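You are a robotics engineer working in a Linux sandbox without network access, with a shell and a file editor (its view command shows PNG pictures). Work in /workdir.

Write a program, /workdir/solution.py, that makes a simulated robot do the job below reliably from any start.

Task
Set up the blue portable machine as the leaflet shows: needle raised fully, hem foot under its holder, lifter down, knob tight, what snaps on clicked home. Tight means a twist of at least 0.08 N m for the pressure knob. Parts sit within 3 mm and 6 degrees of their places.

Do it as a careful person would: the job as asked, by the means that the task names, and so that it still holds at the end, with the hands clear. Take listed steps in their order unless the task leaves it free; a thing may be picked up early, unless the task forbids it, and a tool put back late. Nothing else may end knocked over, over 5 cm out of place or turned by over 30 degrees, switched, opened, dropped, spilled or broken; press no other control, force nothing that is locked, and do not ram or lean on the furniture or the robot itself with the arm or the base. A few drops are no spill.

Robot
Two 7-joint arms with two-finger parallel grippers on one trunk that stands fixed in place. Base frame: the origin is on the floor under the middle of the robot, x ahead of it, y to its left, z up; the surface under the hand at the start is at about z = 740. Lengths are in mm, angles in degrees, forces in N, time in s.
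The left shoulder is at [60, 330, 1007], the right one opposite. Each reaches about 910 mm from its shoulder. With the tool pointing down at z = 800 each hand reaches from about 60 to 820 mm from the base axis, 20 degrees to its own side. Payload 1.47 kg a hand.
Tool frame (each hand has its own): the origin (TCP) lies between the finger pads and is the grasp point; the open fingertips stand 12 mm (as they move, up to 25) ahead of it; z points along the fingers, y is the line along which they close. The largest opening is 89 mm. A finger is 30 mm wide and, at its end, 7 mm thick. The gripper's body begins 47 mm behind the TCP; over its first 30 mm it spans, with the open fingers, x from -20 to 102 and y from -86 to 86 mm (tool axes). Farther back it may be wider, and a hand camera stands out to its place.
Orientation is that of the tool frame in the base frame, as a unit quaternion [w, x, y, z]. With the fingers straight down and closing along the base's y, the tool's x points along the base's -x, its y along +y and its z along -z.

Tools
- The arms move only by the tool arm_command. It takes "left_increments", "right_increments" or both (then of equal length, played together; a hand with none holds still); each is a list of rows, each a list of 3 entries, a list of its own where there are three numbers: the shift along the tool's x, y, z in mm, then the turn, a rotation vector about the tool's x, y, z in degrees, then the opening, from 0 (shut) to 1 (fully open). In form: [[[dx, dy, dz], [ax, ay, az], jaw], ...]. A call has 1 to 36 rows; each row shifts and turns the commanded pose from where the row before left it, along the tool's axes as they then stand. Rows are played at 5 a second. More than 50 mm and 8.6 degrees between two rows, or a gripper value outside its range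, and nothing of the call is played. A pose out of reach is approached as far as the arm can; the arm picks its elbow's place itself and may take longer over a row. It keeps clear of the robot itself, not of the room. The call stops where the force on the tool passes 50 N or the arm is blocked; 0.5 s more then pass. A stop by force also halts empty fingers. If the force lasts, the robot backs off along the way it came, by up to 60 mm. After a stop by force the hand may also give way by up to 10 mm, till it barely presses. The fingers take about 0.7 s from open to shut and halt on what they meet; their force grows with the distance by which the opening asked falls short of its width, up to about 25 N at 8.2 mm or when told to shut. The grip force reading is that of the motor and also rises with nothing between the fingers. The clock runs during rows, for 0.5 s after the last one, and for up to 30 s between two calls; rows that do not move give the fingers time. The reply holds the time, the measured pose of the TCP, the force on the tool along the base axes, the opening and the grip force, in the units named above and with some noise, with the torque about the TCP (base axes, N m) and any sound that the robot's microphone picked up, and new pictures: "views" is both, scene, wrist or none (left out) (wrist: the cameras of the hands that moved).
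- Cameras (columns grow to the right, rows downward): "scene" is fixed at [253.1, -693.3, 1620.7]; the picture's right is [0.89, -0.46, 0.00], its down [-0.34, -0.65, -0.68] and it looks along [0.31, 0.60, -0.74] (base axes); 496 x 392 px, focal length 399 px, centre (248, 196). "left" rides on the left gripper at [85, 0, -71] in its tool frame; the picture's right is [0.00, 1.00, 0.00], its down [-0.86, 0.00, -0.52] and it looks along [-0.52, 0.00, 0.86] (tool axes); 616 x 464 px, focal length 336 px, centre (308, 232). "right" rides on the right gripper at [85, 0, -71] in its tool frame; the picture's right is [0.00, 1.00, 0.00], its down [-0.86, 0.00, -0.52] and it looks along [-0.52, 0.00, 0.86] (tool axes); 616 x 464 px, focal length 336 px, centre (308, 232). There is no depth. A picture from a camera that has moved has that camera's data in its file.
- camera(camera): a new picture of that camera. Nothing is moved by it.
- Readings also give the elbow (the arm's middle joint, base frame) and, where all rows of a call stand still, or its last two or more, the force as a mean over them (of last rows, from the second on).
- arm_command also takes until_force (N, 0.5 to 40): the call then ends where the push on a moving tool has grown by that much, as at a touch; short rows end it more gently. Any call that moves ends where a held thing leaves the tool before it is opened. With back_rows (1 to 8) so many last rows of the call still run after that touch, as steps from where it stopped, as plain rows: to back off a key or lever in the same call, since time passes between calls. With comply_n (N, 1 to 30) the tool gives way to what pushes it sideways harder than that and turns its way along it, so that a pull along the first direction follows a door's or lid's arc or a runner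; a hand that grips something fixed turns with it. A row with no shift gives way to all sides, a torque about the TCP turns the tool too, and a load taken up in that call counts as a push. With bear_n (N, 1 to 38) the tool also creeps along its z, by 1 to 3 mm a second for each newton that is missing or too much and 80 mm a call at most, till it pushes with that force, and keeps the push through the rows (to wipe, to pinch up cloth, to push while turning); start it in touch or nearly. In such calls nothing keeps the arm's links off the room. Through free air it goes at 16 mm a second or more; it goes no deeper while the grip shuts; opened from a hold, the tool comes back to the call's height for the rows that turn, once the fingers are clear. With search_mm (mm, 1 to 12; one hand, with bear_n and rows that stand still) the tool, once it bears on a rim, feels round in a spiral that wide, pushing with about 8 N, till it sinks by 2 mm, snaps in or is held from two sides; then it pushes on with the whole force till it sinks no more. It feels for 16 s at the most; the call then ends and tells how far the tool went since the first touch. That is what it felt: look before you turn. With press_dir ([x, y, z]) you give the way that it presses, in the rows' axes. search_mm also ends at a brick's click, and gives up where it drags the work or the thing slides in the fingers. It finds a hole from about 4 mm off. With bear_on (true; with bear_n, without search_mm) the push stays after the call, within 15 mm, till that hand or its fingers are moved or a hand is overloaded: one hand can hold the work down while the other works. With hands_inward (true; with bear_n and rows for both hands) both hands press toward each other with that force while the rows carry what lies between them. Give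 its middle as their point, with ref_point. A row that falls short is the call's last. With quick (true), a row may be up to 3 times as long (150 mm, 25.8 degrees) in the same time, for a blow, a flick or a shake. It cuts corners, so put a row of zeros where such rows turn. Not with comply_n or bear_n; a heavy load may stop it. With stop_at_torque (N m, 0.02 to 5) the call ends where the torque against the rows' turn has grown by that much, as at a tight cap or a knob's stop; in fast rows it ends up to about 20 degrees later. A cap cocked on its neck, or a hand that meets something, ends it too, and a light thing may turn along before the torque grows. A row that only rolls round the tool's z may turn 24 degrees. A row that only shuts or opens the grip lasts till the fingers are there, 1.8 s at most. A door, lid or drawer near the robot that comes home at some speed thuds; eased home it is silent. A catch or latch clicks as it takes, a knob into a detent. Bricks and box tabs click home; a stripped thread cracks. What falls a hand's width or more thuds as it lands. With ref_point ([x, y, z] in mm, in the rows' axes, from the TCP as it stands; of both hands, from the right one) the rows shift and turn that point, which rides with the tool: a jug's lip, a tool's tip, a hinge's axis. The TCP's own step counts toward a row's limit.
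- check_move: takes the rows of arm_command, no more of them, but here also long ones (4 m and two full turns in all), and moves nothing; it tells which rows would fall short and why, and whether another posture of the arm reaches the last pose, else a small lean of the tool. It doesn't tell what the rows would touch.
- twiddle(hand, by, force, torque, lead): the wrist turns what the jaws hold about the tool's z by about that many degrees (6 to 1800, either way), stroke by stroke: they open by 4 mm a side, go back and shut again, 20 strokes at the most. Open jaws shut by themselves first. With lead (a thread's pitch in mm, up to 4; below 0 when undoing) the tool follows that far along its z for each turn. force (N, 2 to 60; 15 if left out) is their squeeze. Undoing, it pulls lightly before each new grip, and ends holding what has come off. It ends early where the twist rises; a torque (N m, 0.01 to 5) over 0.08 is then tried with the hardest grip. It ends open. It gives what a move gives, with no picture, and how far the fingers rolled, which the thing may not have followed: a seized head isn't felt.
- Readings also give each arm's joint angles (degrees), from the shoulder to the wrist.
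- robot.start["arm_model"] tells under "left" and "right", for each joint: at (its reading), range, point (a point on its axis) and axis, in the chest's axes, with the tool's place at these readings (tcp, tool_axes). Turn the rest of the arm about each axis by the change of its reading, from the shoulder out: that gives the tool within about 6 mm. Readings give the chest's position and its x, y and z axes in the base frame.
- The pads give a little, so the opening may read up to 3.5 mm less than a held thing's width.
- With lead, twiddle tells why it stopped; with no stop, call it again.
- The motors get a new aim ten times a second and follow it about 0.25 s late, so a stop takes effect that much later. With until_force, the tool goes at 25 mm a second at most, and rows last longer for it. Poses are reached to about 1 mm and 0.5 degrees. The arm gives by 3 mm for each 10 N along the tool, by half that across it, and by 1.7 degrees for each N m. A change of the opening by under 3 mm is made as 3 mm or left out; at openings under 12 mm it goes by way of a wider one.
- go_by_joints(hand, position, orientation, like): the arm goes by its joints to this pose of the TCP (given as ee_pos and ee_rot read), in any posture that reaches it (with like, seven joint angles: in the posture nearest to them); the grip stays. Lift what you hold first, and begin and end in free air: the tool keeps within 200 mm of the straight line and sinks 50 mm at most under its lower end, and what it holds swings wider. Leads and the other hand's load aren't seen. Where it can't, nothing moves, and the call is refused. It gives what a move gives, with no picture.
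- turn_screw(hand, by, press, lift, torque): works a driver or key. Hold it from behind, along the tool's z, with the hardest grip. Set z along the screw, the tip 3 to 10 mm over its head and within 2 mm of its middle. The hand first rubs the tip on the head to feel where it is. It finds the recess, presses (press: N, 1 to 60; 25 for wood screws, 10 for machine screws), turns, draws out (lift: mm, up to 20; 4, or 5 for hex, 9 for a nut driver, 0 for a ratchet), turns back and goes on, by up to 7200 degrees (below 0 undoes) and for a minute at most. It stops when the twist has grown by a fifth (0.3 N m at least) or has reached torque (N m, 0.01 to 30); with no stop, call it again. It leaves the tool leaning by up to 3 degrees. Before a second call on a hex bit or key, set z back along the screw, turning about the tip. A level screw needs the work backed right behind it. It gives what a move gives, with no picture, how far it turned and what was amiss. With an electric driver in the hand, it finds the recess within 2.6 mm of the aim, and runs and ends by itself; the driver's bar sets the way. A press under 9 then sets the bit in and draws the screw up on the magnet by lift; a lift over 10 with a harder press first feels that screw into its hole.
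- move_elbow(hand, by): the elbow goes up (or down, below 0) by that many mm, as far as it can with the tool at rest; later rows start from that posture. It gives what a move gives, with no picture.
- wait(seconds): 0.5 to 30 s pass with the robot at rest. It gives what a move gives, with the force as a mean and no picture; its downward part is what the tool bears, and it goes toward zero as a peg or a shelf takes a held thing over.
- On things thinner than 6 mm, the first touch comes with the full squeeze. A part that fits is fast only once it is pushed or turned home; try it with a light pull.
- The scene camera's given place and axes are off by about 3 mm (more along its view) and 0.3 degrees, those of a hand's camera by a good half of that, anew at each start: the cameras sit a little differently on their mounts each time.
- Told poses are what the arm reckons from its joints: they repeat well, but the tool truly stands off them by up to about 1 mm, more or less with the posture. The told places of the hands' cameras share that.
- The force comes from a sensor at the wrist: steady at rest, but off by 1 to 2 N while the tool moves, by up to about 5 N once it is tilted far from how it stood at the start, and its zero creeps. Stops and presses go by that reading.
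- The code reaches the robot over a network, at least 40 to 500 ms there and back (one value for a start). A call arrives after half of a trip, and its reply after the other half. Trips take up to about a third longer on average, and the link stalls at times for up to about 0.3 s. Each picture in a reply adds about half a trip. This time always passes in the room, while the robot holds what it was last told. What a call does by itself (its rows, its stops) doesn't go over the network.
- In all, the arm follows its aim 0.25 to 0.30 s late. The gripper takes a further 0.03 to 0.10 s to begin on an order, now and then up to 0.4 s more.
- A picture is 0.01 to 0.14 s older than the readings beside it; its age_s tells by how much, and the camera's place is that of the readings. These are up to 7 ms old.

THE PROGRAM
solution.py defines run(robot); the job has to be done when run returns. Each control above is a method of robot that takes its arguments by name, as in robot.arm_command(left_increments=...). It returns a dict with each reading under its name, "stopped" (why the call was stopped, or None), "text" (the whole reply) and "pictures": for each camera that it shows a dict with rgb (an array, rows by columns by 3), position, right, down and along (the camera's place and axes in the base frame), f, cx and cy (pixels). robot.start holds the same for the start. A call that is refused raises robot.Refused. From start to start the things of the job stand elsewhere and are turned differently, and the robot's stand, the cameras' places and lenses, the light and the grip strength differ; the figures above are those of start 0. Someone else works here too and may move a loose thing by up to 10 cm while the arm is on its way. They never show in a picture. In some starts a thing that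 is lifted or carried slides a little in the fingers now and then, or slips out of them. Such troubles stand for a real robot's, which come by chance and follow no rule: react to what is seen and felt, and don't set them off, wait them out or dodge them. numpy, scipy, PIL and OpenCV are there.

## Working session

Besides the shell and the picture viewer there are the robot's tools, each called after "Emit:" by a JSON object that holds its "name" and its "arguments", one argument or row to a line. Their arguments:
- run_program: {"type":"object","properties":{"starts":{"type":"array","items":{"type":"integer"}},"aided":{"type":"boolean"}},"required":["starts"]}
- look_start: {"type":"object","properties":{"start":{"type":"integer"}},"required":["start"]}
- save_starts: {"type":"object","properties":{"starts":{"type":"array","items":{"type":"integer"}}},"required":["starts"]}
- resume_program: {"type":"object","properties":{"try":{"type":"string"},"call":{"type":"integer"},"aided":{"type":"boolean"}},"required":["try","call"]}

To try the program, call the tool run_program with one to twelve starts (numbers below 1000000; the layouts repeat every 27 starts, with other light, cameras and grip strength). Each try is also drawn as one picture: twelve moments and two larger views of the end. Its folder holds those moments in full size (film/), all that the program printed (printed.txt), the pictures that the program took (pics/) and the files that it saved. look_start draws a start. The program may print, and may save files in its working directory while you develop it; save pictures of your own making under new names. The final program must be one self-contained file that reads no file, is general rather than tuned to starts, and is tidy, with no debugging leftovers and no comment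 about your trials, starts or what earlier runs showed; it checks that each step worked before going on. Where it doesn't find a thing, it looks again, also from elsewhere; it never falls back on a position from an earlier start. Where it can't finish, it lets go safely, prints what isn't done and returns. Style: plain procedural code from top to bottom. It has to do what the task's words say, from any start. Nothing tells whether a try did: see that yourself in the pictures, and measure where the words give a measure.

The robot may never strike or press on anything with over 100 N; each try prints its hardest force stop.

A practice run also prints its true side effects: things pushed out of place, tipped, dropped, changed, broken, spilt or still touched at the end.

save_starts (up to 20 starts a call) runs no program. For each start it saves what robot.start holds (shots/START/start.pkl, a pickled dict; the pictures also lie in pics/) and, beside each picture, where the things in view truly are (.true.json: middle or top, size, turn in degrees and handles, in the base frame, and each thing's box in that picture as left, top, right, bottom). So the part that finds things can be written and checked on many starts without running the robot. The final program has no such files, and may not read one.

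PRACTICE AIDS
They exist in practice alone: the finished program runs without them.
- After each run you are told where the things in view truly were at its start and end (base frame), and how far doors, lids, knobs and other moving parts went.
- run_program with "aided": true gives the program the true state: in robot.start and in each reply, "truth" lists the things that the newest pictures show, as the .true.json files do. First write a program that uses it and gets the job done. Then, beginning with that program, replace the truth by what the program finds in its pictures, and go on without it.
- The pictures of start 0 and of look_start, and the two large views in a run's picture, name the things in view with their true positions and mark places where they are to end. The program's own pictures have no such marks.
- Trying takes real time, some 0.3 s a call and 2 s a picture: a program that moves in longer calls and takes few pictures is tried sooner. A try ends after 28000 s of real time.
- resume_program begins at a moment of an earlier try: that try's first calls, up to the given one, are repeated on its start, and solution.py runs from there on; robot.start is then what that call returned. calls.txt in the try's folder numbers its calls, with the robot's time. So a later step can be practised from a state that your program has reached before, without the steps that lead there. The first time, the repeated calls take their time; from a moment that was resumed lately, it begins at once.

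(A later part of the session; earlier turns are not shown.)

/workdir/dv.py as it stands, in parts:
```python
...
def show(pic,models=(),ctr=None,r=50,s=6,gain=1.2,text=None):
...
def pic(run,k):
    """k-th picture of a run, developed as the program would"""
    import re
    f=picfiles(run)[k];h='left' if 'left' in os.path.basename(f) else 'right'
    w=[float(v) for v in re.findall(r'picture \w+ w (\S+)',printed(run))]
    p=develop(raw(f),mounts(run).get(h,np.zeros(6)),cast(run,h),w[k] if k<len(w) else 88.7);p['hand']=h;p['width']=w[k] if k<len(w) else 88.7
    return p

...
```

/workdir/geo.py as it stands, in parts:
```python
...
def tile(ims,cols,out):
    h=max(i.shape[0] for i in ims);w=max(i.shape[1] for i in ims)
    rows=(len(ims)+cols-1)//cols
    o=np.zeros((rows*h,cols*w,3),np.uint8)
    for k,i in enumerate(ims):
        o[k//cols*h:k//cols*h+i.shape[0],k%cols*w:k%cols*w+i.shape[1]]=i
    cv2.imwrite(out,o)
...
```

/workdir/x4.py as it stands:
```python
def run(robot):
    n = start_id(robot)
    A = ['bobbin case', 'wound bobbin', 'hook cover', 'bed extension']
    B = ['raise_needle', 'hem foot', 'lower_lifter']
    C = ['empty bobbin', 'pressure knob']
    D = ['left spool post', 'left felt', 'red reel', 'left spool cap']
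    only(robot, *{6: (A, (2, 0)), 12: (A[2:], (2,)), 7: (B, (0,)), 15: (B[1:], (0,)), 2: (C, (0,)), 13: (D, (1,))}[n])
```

```bash
cd /workdir; sed -n '/===== lower/,$p' runs/014_start15/log.txt | cut -c1-230 | head -34; grep -E 'begin_at|notice|locate|held|marks|lowered|!!' runs/014_start12/log.txt | cut -c1-200 | sed -n '5,18p;28,70p'; grep -E 'begin_at|locate|held|marks' runs/014_start13/log.txt | cut -c1-200 | head -12
cat > mt.py <<'E'
"""python3 mt.py cols files... -> tmp/m.png"""
import sys,cv2
from geo import tile
tile([cv2.imread(f) for f in sys.argv[2:]],int(sys.argv[1]),'tmp/m.png')
E
python3 mt.py 5 runs/014_start6/dbg*  $(ls runs/014_start13/dbg* | head -3) $(ls runs/014_start12/dbg*_held* | tail -2) $(ls runs/014_start12/dbg*_marks*) runs/014_start2/dbg*{held,marks}*
```

```text
===== lower_lifter  call 604 t 853 cpu 74
  #605 t856 l [ 440.   314.1 1130.6] F [ 0.4 -0.6 -1. ] tz 0.02 w 21.1 travel 
  #606 t860 r [445.4  60.2 954.1] F [-0.9  0.9  0.1] tz -0.01 w 88.9 travel 
  #607 t861 r [509.5 123.8 914.3] F [-1.2  0.8  0. ] tz -0.01 w 88.9  
begin_at the lifter 0.5s ('right', 'cost 66', 'head 0 lean 92', [64.0, 35.0, 1.0, 112.0, -113.0, 79.0, 150.0])
  #608 t863 r [509.5 123.4 914.4] F [-1.1  1.   0. ] tz -0.01 w 0.0  
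  #609 t864 r [509.5 123.4 914.4] F [-1.2  1.1  0. ] tz -0.01 w 0.0  
  #610 P100 picture right w 0.0
lifter 22.0
  #611 t866 r [579.2 123.4 914.1] F [-1.2  0.7  0.1] tz -0.01 w 0.0  
  #612 t868 r [578.2 123.9 907.5] F [-1.2  1.   0.1] tz -0.00 w 0.0 until_force=15 
  #613 t869 r [578.4 123.7 902.7] F [-1.6  1.3  0.9] tz -0.00 w 0.0 until_force=15 
  #614 t870 r [579.2 123.3 897.7] F [-1.2  1.1 -0.1] tz -0.00 w 0.0 until_force=15 
  #615 t871 r [579.5 123.9 893. ] F [-0.8  1.   0.4] tz -0.01 w 0.0 until_force=15 
  #616 t872 r [580.7 123.6 889.6] F [-0.8  1.1  0.1] tz -0.01 w 0.0 until_force=15 
  #617 t873 r [582.4 124.3 885.1] F [-0.8  1.2  0.6] tz -0.00 w 0.0 until_force=15 
  #618 t875 r [583.3 123.4 878.5] F [-1.   1.1 -0.1] tz -0.00 w 0.0 until_force=15 heard: click
  #619 t876 r [586.  123.2 877.1] F [-1.   1.  -0.1] tz -0.00 w 0.0 until_force=15 
  #620 t877 r [589.2 124.  872.2] F [-1.2  1.  -0.1] tz -0.01 w 0.0 until_force=15 
  #621 t878 r [591.5 123.5 868.6] F [-1.2  1.1 -0.2] tz -0.01 w 0.0 until_force=15 
  #622 t879 r [595.3 123.4 865.5] F [-1.1  1.  -0.2] tz -0.01 w 0.0 until_force=15 
  #623 t880 r [595.8 123.6 865.5] F [-8.7 -3.4  5.6] tz -0.07 w 0.0 until_force=15 
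  #624 t882 r [595.3 124.7 865.3] F [-5.4  0.3  1.6] tz -0.01 w 0.0 until_force=15 stopped in row 3 (right hand): the force on the tool changed by as much as was asked; the commanded pose now lies on the row's line, as far along a
  #625 t884 r [526.6 123.6 874.2] F [-0.9  1.  -0.3] tz -0.01 w 0.0  
  #626 t885 r [526.9 123.5 874.2] F [-1.   0.8 -0.1] tz -0.01 w 0.0  
  #627 P101 picture right w 0.0
lifter the lifter does not show
!! Trying again: the lifter does not show
  #628 t887 r [510.5 123.6 916.4] F [-1.1  0.8 -0.2] tz -0.02 w 0.0 travel 
begin_at the lifter 0.2s ('right', 'cost 54', 'head 0 lean 88', [52.0, 33.0, 13.0, 113.0, -115.0, 79.0, 146.0])
  #629 t888 r [510.8 123.6 916.1] F [-1.1  0.8 -0.3] tz -0.02 w 0.0  
  #630 t889 r [510.8 123.6 916.2] F [-1.1  0.9 -0.3] tz -0.02 w 0.0  
  #631 P102 picture right w 0.0
lifter the lifter does not show
begin_at the hook cover 0.5s ('right', 'cost 153', 'head -33 lean 52', [69.0, 50.0, 7.0, 76.0, -56.0, 83.0, 130.0])
notice 1.2s bobbin(532,214,745|0 0.99 )
!! Trying again: the hook cover is not where it was seen
begin_at a place to look from 0.1s ('left', 'cost 59', 'head 0 lean 31', [2.0, -20.0, 2.0, 148.0, -4.0, 21.0, 7.0])
notice 3.1s bobbin(593,218,745|0 0.91 red) bobbin(533,216,746|0 0.91 ) foot(524,286,760|1 0.79) cover(423,199,738|-32 0.73) case(599,288,748|0 0.72) knob(645,204,744|0 0.67)
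begin_at the hook cover 0.2s ('right', 'cost 163', 'head -32 lean 52', [75.0, 50.0, -2.0, 75.0, -49.0, 80.0, 126.0])
notice 1.0s bobbin(532,214,744|0 0.99 )
!! Trying again: the hook cover is not where it was seen
begin_at a place to look from 0.1s ('left', 'cost 59', 'head 0 lean 31', [2.0, -20.0, 2.0, 148.0, -4.0, 21.0, 7.0])
notice 3.0s bobbin(533,216,746|0 0.93 ) bobbin(593,218,745|0 0.89 red) case(599,289,749|0 0.75) foot(523,286,758|2 0.73) cover(423,199,738|-32 0.73) knob(645,203,744|0 0.66)
begin_at the hook cover 0.2s ('right', 'cost 162', 'head -32 lean 52', [74.0, 50.0, -2.0, 75.0, -49.0, 80.0, 126.0])
notice 1.1s bobbin(532,214,744|0 0.99 )
!! Trying again: the hook cover is not where it was seen
begin_at a place to look from 0.1s ('left', 'cost 59', 'head 0 lean 31', [1.0, -20.0, 2.0, 148.0, -4.0, 21.0, 7.0])
begin_at a place to look from 0.1s ('left', 'cost 59', 'head 0 lean 31', [1.0, -20.0, 2.0, 148.0, -4.0, 21.0, 6.0])
notice 3.2s bobbin(593,218,745|0 0.92 red) bobbin(533,216,746|0 0.87 ) foot(524,286,760|2 0.76) cover(423,199,738|-32 0.73) case(599,289,748|0 0.71) knob(645,203,744|0 0.67)
begin_at the hook cover 0.2s ('right', 'cost 164', 'head -32 lean 52', [74.0, 50.0, -2.0, 75.0, -49.0, 80.0, 126.0])
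notice 1.1s bobbin(532,214,744|0 1.00 )
!! Not done: hook cover the hook cover is not where it was seen
begin_at the bed extension 0.1s ('right', 'cost 416', 'head 23 lean 25', [42.0, -13.0, -2.0, 149.0, -20.0, 21.0, 33.0])
notice 1.0s extension(445,-29,739|-156 0.95)
locate extension [ 445.7  -29.4  740.     0.    -0.  -156.2] 0.95 
locate extension [ 445.7  -29.4  740.     0.    -0.  -156.2] 0.89 
begin_at a place to look from 0.0s ('right', 'cost 68', 'head 0 lean 24', [49.0, 2.0, 4.0, 112.0, -25.0, 53.0, 66.0])
held moved [ 0.   0.1 -0.6 -0.  -0.1 -0. ] 0.83
begin_at a bare place on the table 0.0s ('right', 'cost 50', 'head 119 lean 25', [1.0, -4.0, 15.0, 147.0, 35.0, 49.0, -130.0])
held moved [ 0.2 -0.1 -0.5  0.   0.2 -0.1] 0.77
begin_at the bed extension 0.1s ('right', 'cost 86', 'head -59 lean 39', [44.0, -1.0, 16.0, 134.0, -35.0, 74.0, 138.0])
notice 1.0s extension(374,-165,741|-59 0.96)
locate extension [ 374.6 -165.7  740.    -0.    -0.   -59.9] 0.89 
locate extension [ 374.5 -165.9  740.    -0.    -0.   -59.9] 0.88 
begin_at the place of the bed extension 0.5s ('right', 'cost 67', 'head 0 lean 39', [44.0, 30.0, 7.0, 102.0, -63.0, 37.0, 98.0])
held moved [-0.5  0.2 -0.2 -0.1  0.1 -0. ] 0.87
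marks [-0.  -0.4  0.5 -0.2] 0.79 M [593.2  34.8 740.5] -0.17
held moved [ 0.  0.  0. -0.  0. -0.] 0.87
lowered to -0.6564300405626682
begin_at the side of the extension 0.0s no arm reaches the side of the extension
!! Trying again: no arm reaches the side of the extension
begin_at a place to look from 0.6s ('left', 'cost 59', 'head 0 lean 31', [1.0, -20.0, 2.0, 148.0, -4.0, 21.0, 7.0])
notice 3.6s bobbin(593,219,745|0 0.92 red) bobbin(533,217,746|0 0.87 ) case(599,289,750|0 0.77) cover(423,199,738|-32 0.74) foot(524,287,759|2 0.73) knob(645,204,743|0 0.68)
begin_at a place to look from 0.0s ('right', 'cost 62', 'head 0 lean 31', [-0.0, -12.0, -3.0, 141.0, 4.0, 20.0, -7.0])
notice 3.2s cap(661,-368,748|0 0.89) felt(600,-366,749|0 0.88) cap(659,-432,747|0 0.88) reel(721,-434,747|0 0.83 yellow) reel(723,-370,748|0 0.82 red) felt(598,-431,748|0 0.79)
begin_at a place to look from 0.0s ('left', 'cost 64', 'head 0 lean 31', [48.0, -17.0, 6.0, 141.0, -35.0, 43.0, 77.0])
notice 3.5s bobbin(592,217,745|0 0.97 red) bobbin(532,215,744|0 0.94 ) cover(423,199,740|-33 0.81)
begin_at a place to look from 0.0s ('left', 'cost 92', 'head 0 lean 39', [33.0, 21.0, -5.0, 84.0, -25.0, 42.0, 43.0])
notice 2.2s extension(623,127,740|0 0.62)
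begin_at the bed extension 0.3s no arm reaches the bed extension
!! Trying again: no arm reaches the bed extension
begin_at the bed extension 0.3s no arm reaches the bed extension
!! Trying again: no arm reaches the bed extension
begin_at the bed extension 0.3s no arm reaches the bed extension
!! Trying again: no arm reaches the bed extension
begin_at the bed extension 0.3s no arm reaches the bed extension
!! Trying again: no arm reaches the bed extension
begin_at the bed extension 0.3s no arm reaches the bed extension
!! Not done: bed extension no arm reaches the bed extension
begin_at a place to look from 0.0s ('right', 'cost 77', 'head 0 lean 31', [39.0, 8.0, 4.0, 89.0, -24.0, 62.0, 51.0])
begin_at a place to look from 0.0s ('right', 'cost 68', 'head 0 lean 31', [15.0, -2.0, -12.0, 131.0, -5.0, 20.0, 7.0])
begin_at the left spool post 0.1s ('right', 'cost 39', 'head 17 lean 41', [3.0, 19.0, 2.0, 119.0, 84.0, 8.0, -94.0])
locate post [ 733.2 -296.4  747.    -0.    -0.     0. ] 1.00 
locate post [ 733.2 -296.4  747.    -0.    -0.    -0. ] 0.84 
begin_at the place of the left spool post 0.2s ('right', 'cost 8', 'head 24 lean 42', [15.0, 8.0, 10.0, 112.0, -4.0, 17.0, 3.0])
held moved [ 4.3 -0.   6.5  0.  16.5 -0. ] 0.42
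marks [-0.2  0.7  0.2  0. ] 0.97 M [642.8  84.8 740.2] -0.04
held moved [ 0.  0. -0. -0.  0.  0.] 0.24
begin_at the place of the left spool post 0.1s ('right', 'cost 1', 'head 24 lean 58', [27.0, 7.0, -5.0, 127.0, -12.0, -14.0, 11.0])
held moved [-1.3 -0.  -0.3  0.  -0.  -0. ] 0.42
marks [ 0.3  0.1  0.1 -0.1] 0.95 M [643.2  85.  740.1] -0.09
```

View /workdir/tmp/m.png

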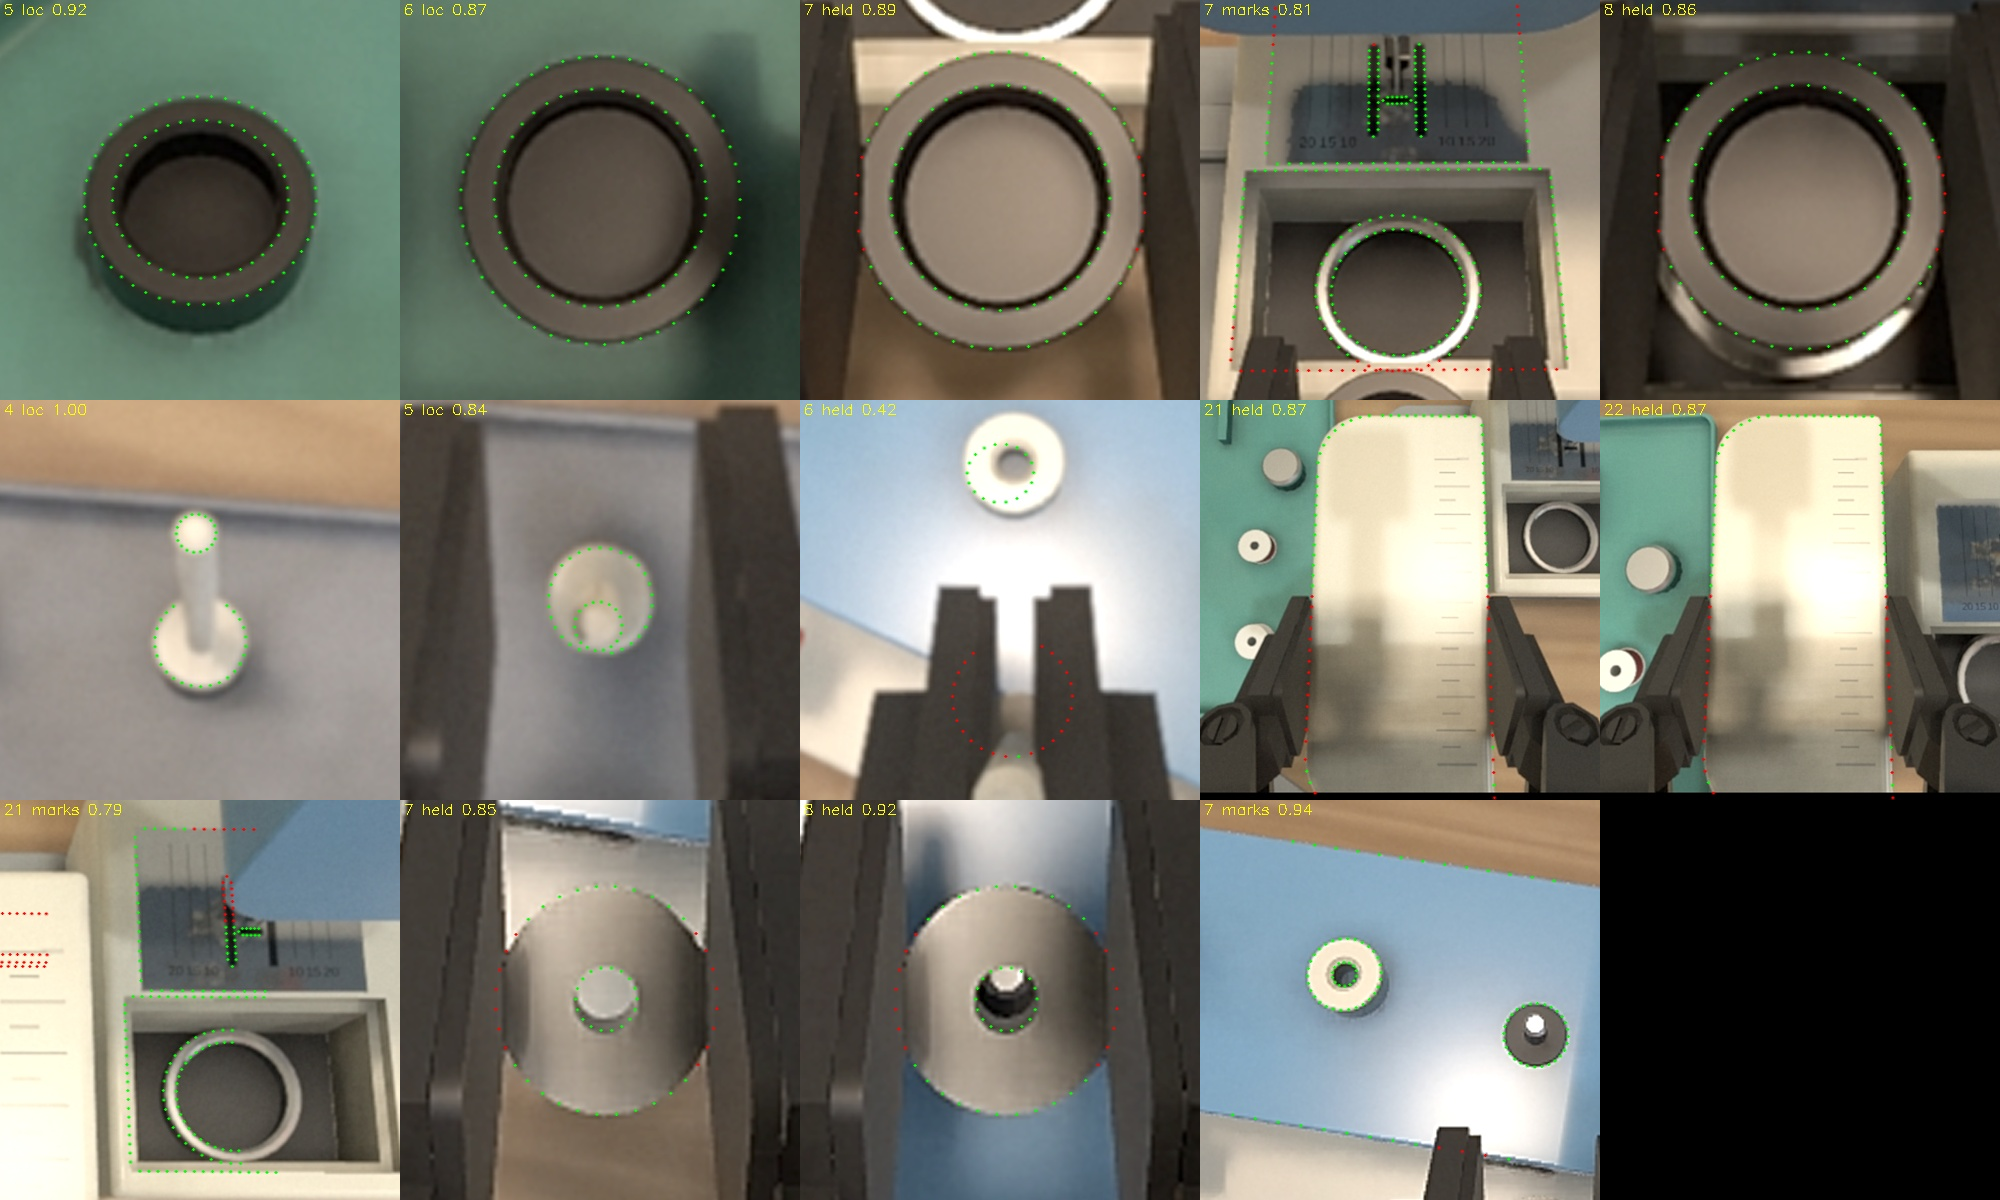

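```bash
cd /workdir; grep -n -B3 -m1 'is not where' runs/014_start12/log.txt | cut -c1-100; cat > tmp/d3.py <<'E'
import sys; sys.path.insert(0,'/workdir')
from dv import *
tile([show(pic(r,k),r=None,s=1,gain=1.05,text=f'{r} {k}') for r,k in (('14.13',6),('14.13',7),('14.12',4),('14.15',100),('14.15',101),('14.15',102))],3,'tmp/m.png')
E
python3 tmp/d3.py; grep -n -E 'passed its limit|leant' runs/014_start15/log.txt | cut -c1-250
```

```text
34-  #22 t41 r [403.  185.4 836.2] F [-0.2  0.1  0.4] tz 0.01 w 17.2  
35-  #23 P4 picture right w 17.2
36-notice 1.2s bobbin(532,214,745|0 0.99 )
37:!! Trying again: the hook cover is not where it was seen
669:  #496 t700 l [470.7 -21.4 770.5] F [-0.5 -0.4 -0.5] tz 0.02 w 10.9  stopped in row 2 (left hand): the force on the tool passed its limit at 50 N (the readings are from after the stop)
```

View /workdir/tmp/m.png

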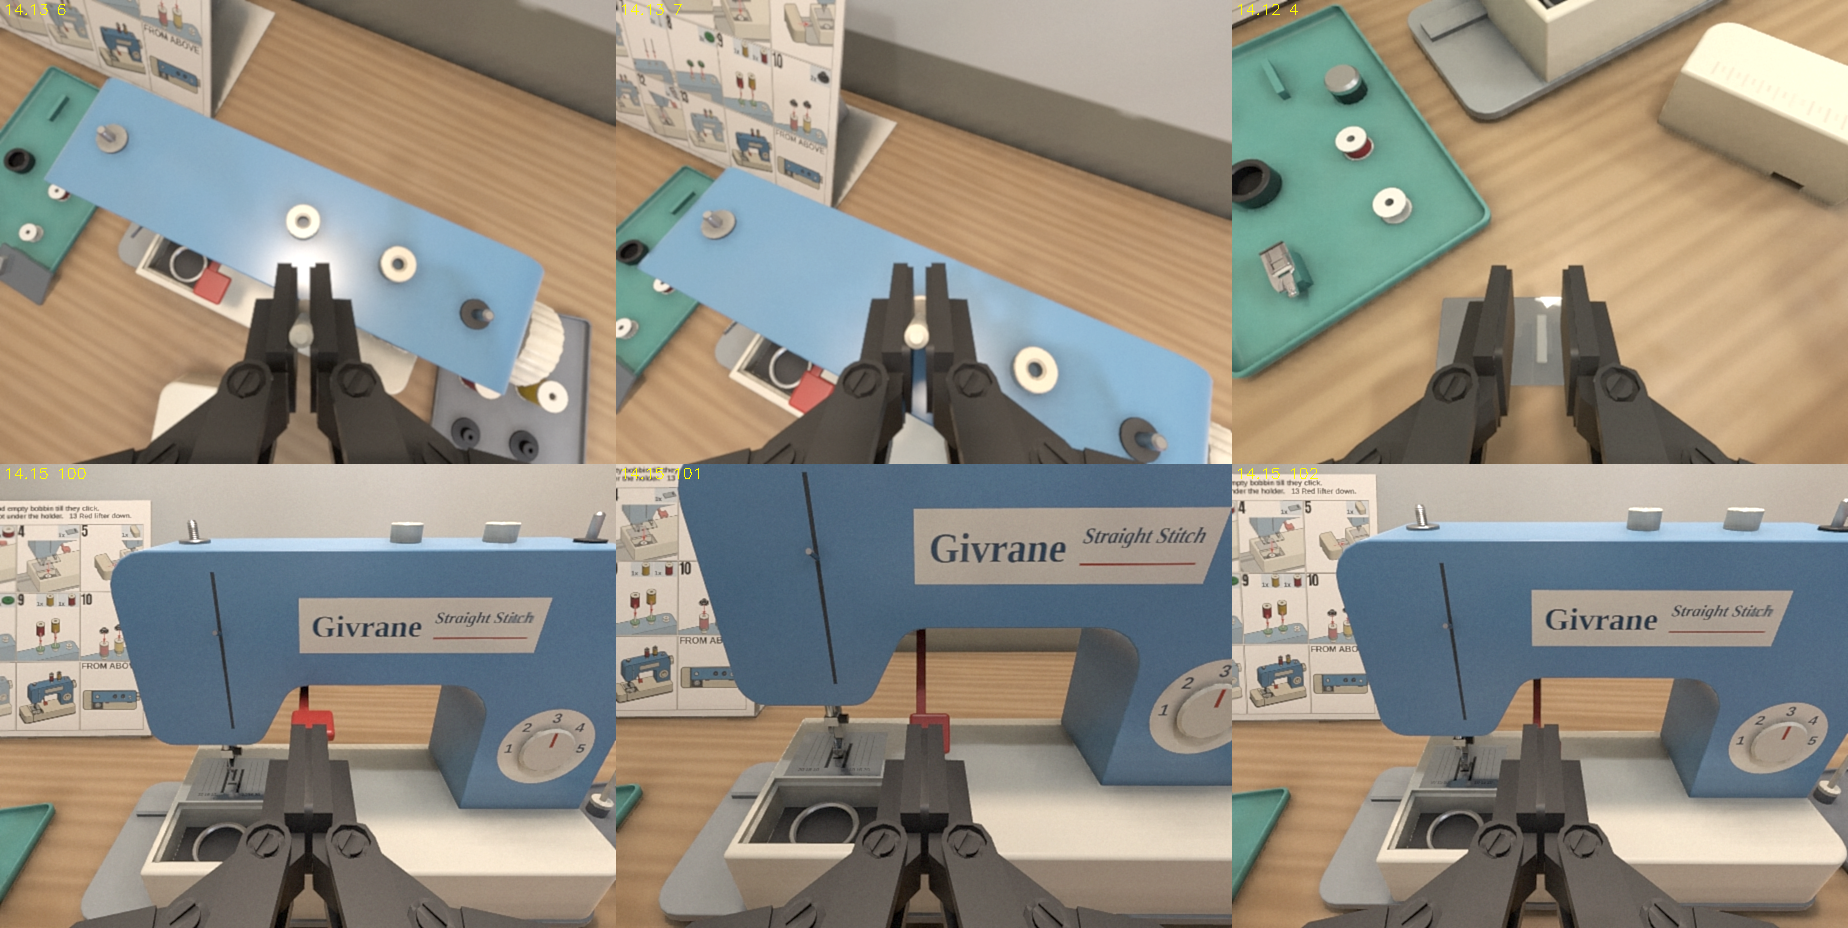

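View /workdir/runs/014_start7/film.png

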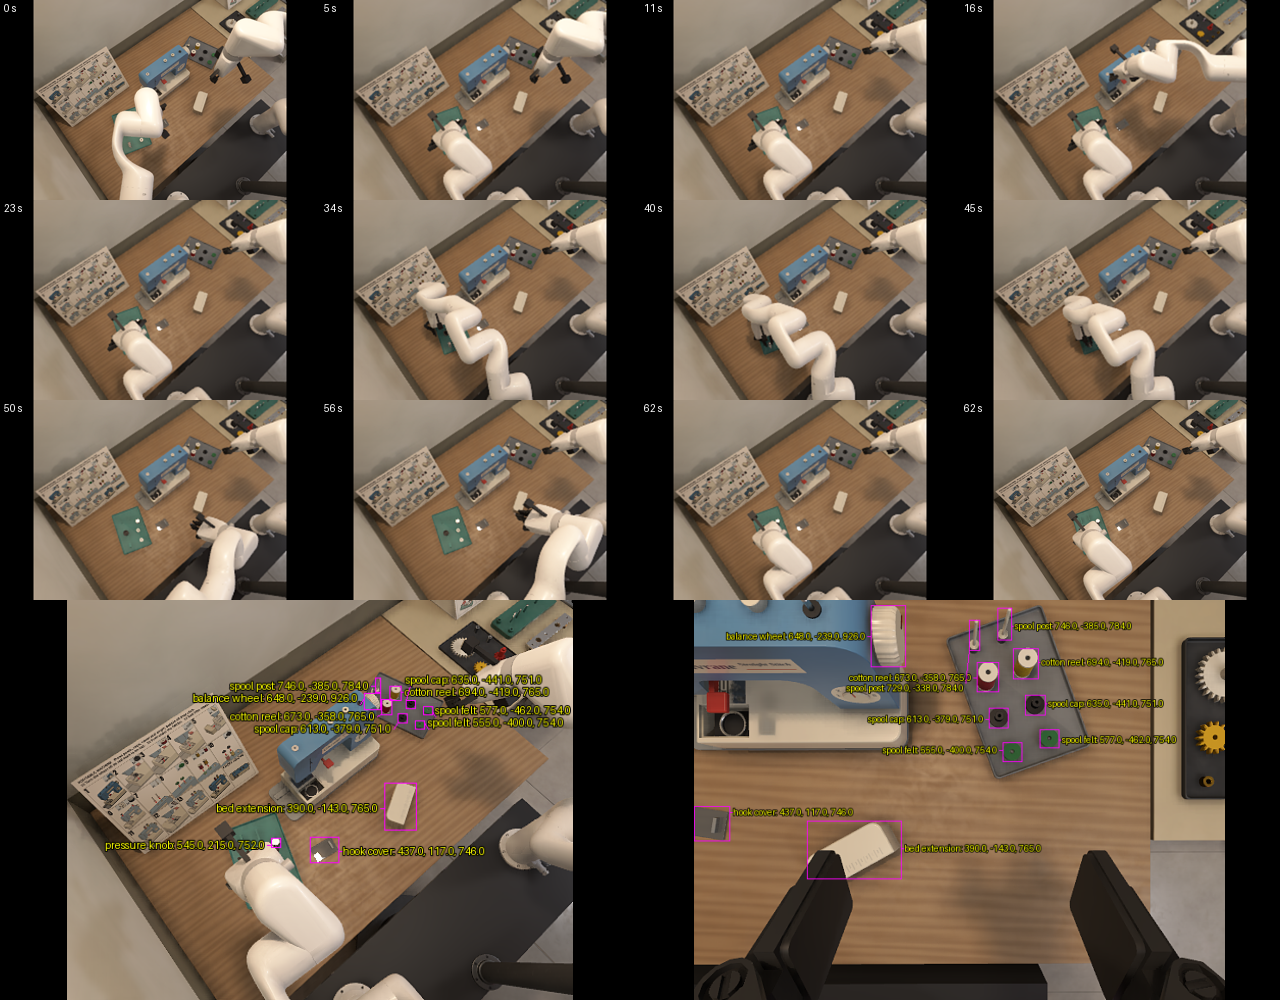

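```bash
cd /workdir && ls && wc -l src/*.py dev.py x4.py && cat src/a_base.py src/b_arm.py
```

```text
aik.py
aik_body.py
build.py
calib.py
dev.py
dv.py
e1.py
e2.py
e3.py
fing.py
fitl.py
g4.py
geo.py
kin.py
lay.py
lib0.py
mm.py
mont.py
mont2.py
mt.py
pics
pl.py
runs
shots
solution.py
src
start0
t1.py
tmp
x1.py
x2.py
x3.py
x4.py
xlib.py
   82 src/a_base.py
  141 src/b_arm.py
  104 src/c_edges.py
  244 src/d_move.py
   38 src/e_world.py
   71 src/f_camera.py
   63 src/g_parts.py
  180 src/h_find.py
  127 src/i_look.py
  176 src/j_grip.py
  200 src/k_place.py
   80 src/l_controls.py
   85 src/m_job.py
  105 dev.py
    7 x4.py
 1703 total
import heapq

import cv2
import numpy as np
from scipy.spatial.transform import Rotation

X, Y, Z = np.eye(3)
HANDS = ('left', 'right')
TABLE = 740.0
S = {}


class Trouble(Exception):
    """A step did not work out; the text says what was seen or felt."""


class Moved(Trouble):
    """The machine has to be found anew."""


# ---------------------------------------------------------------- poses

def vec(*v):
    return np.array(v, float)


def unit(v):
    return np.asarray(v, float) / np.linalg.norm(v)


def turn(axis, deg):
    return Rotation.from_rotvec(unit(axis) * np.radians(deg)).as_matrix()


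def pose(p=(0, 0, 0), R=np.eye(3)):
    T = np.eye(4)
    T[:3, :3], T[:3, 3] = R, p
    return T


def flat(x, y, z, yaw=0.0):
    return pose((x, y, z), turn(Z, yaw))


def inv(T):
    return pose(-T[:3, :3].T @ T[:3, 3], T[:3, :3].T)


def at(T, p):
    return np.asarray(p, float) @ T[:3, :3].T + T[:3, 3]


def shifted(T, d):
    return pose(T[:3, 3] + d, T[:3, :3])


def swung(T, point, axis, deg):
    R = turn(axis, deg)
    return pose(point - R @ point, R) @ T


def rotvec(R):
    return np.degrees(Rotation.from_matrix(R).as_rotvec())


def nudge(x):
    """A pose from a shift (mm) and a rotation vector (degrees)."""
    return pose(x[:3], Rotation.from_rotvec(np.radians(x[3:6])).as_matrix())


def yaw_of(T):
    return np.degrees(np.arctan2(T[1, 0], T[0, 0]))


def wrap(deg):
    return (deg + 180) % 360 - 180


def aim(heading, lean, roll=180):
    """Tool axes: fingers leaning from straight down toward the heading; roll 180 has the camera on top."""
    return turn(Z, heading) @ turn(Y, -lean) @ np.diag([-1.0, 1.0, -1.0]) @ turn(Z, roll)


# ---------------------------------------------------------------- the arms' geometry

LOW = vec(-175, -116, -175, -3, -175, -95, -175)
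HIGH = vec(175, 118, 175, 181, 175, 178, 175)
SHOULDER = {'left': vec(60, 330, 1007), 'right': vec(60, -330, 1007)}
SENSE = {'left': vec(-1, 1, -1, 1, -1, 1, -1), 'right': np.ones(7)}
UPPER, FORE, PALM = vec(52.5, 0, 293), vec(-77.5, 0, 342.5), vec(-76, 0, 246.8)
FLIP = np.diag([-1.0, -1.0, 1.0])
WIDEST = 88.7
FINGERS, ARM = 14, 10
NEVER = 1000


def spin(axis, angles):
    i, j = (0, 1) if axis == 'z' else (2, 0)
    R = np.zeros(np.shape(angles) + (3, 3)) + np.eye(3)
    R[..., i, i] = R[..., j, j] = np.cos(angles)
    R[..., j, i] = np.sin(angles)
    R[..., i, j] = -np.sin(angles)
    return R


def links(hand, joints):
    """Elbow, wrist, tool and joint axes for rows of joint angles."""
    a = np.radians(np.atleast_2d(joints) * SENSE[hand])
    R, axes, frames = np.eye(3), [], []
    for k, axis in enumerate('zyzyzyz'):
        R = R @ spin(axis, a[:, k])
        frames.append(R)
        axes.append(R[:, :, 2 if axis == 'z' else 1] * SENSE[hand][k])
    elbow = SHOULDER[hand] + frames[2] @ UPPER
    wrist = elbow + frames[3] @ FORE
    tcp = wrist + frames[5] @ PALM
    pivots = [SHOULDER[hand] + 0 * tcp] * 3 + [elbow, wrist, wrist, tcp]
    return dict(elbow=elbow, wrist=wrist, p=tcp, R=R @ FLIP, axes=np.stack(axes, 1), pivots=np.stack(pivots, 1))


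def tool_pose(hand, joints):
    arm = links(hand, joints)
    return pose(arm['p'][0], arm['R'][0])


def postures(hand, T, step=4.0):
    """Rows of joint angles that put the tool at T, one for each angle of the last joint and each branch."""
    last = np.arange(-170, 171, step)
    R6 = T[:3, :3] @ FLIP @ spin('z', -np.radians(last * SENSE[hand][6]))
    span = T[:3, 3] - R6 @ PALM - SHOULDER[hand]
    d = np.linalg.norm(span, axis=1, keepdims=True)
    u, la, lb = span / d, np.linalg.norm(UPPER), np.linalg.norm(FORE)
    out = []
    with np.errstate(invalid='ignore', divide='ignore'):
        a4 = np.arccos((d[:, 0] ** 2 - la ** 2 - lb ** 2) / (2 * la * lb))
        a4 += np.arctan2(UPPER[0], UPPER[2]) - np.arctan2(FORE[0], FORE[2])
        local = (spin('y', -a4) @ UPPER + FORE) / d
        ux, uz = np.sum(u * R6[:, :, 0], 1), np.sum(u * R6[:, :, 2], 1)
        for bend in (1, -1):
            a6 = np.arctan2(-ux, uz) + bend * np.arccos(local[:, 2] / np.hypot(ux, uz))
            R5 = R6 @ spin('y', -a6)
            v = np.einsum('nij,ni->nj', R5, u) * np.sign(local[:, :1])
            a5 = -np.arctan2(v[:, 1], v[:, 0])
            R3 = R5 @ spin('z', -a5) @ spin('y', -a4)
            for s in (1, -1):
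                a1, a3 = np.arctan2(s * R3[:, 1, 2], s * R3[:, 0, 2]), np.arctan2(s * R3[:, 2, 1], -s * R3[:, 2, 0])
                q = np.degrees(np.c_[a1, s * np.arccos(R3[:, 2, 2]), a3, a4, a5, a6]) * SENSE[hand][:6]
                out.append(np.c_[wrap(q), last])
        q = np.vstack(out)
        return q[np.all((q > LOW) & (q < HIGH), 1)]


def between(A, B, step, degrees):
    """Poses along the straight way from A to B, with B and without A."""
    rv = rotvec(A[:3, :3].T @ B[:3, :3])
    d = B[:3, 3] - A[:3, 3]
    n = int(max(np.linalg.norm(d) / step, np.linalg.norm(rv) / degrees)) + 1
    return [shifted(A @ nudge(np.r_[0, 0, 0, rv * k / n]), d * k / n) for k in range(1, n + 1)]


def follow(hand, joints, T):
    """The least change of the joints that takes the tool to a nearby pose, and what it then misses by."""
    for _ in range(3):
        arm = links(hand, joints)
        miss = np.c_[T[:3, 3] - arm['p'], 200 * np.radians(rotvec(T[:3, :3] @ arm['R'].transpose(0, 2, 1)))]
        J = np.concatenate([np.cross(arm['axes'], arm['p'][:, None] - arm['pivots']), 200 * arm['axes']], 2)
        step = J @ np.linalg.solve(J.transpose(0, 2, 1) @ J + 4 * np.eye(6), miss[..., None])
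        joints = joints + np.clip(np.degrees(step[..., 0]), -25, 25)
    return joints, np.linalg.norm(miss, axis=1)


def tip_depth(width):
    """How far the fingertips stand ahead of the tool's origin at this opening."""
    return np.sqrt(55.0 ** 2 - (width / 2 - 8.9) ** 2) - 30.0


def hand_balls(width):
    """The hand as balls (x, y, z, radius) in the tool's frame; the first ones are the fingers."""
    w, tip = width / 2, tip_depth(width)
    half = [(x, w + 4, tip - 4, 4) for x in (-11, 0, 11)]
    half += [(x, w + 6, tip - z, 6) for x in (-9, 9) for z in (14, 26)]
    half += [(x, w + 10, tip - 42, 11) for x in (-7, 7)]
    half += [(0, w + 26, tip - 56, 17), (0, w + 30, tip - 72, 17), (0, 28, -75, 29), (0, 18, -115, 39)]
    balls = [(x, s * y, z, r) for x, y, z, r in half for s in (1, -1)]
    balls += [(-42, y, z, 17) for y in (-18, 18) for z in (-93, -112)]
    return np.array(balls + [(87, 0, -81, 24), (58, 0, -108, 18), (0, 0, -160, 44), (0, 0, -205, 48), (0, 0, -245, 52)])


def arm_balls(hand, joints, width, load=()):
    """Centres of the balls of hand, load and arm for rows of joint angles, and their radii."""
    arm = links(hand, joints)
    tool = np.vstack([np.reshape(load, (-1, 4)), hand_balls(width)])
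    centres = [np.einsum('nij,kj->nki', arm['R'], tool[:, :3]) + arm['p'][:, None]]
    forearm = arm['axes'][:, 4] * SENSE[hand][4]
    centres += [(arm['wrist'] - k * forearm)[:, None] for k in (0, 50, 100, 160, 220, 290)] + [arm['elbow'][:, None]]
    return np.concatenate(centres, 1), np.r_[tool[:, 3], 58, 60, 60, 58, 60, 70, 85]


def block(T, x0, x1, y0, y1, z0, z1):
    return inv(T @ flat((x0 + x1) / 2, (y0 + y1) / 2, (z0 + z1) / 2)), vec(x1 - x0, y1 - y0, z1 - z0) / 2


def gaps(centres, radii, blocks):
    """Each ball's distance from the nearest block."""
    gap = np.full(centres.shape[:-1], 500.0)
    for back, half in blocks:
        d = np.abs(at(back, centres)) - half
        gap = np.minimum(gap, np.linalg.norm(np.maximum(d, 0), axis=-1) + np.minimum(d.max(-1), 0))
    return gap - radii


def strain(hand, joints):
    """How awkward postures are: near the joints' ends, stretched out, folded up, or with the elbow low or to the side."""
    arm = links(hand, joints)
    spare = np.minimum(joints - LOW, HIGH - joints)
    cost = np.sum(np.maximum(0, 25 - spare) ** 2, 1) * 0.2 + NEVER * (spare.min(1) < 3)
    upper, span = arm['elbow'] - SHOULDER[hand], arm['wrist'] - SHOULDER[hand]
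    length = np.linalg.norm(span, axis=1)
    cost += 0.08 * np.maximum(0, length - 610) ** 2 + 0.02 * np.maximum(0, 300 - length) ** 2 + NEVER * (length > 646)
    side = np.cross(span, Z)
    cost += 0.15 * np.abs(np.sum(upper * side, 1)) / (np.linalg.norm(side, axis=1) + 1)
    return cost + 0.3 * np.maximum(0, 60 - upper[:, 2]) + 0.15 * (np.abs(joints[:, 2]) + 0.5 * np.abs(joints[:, 4]))
```

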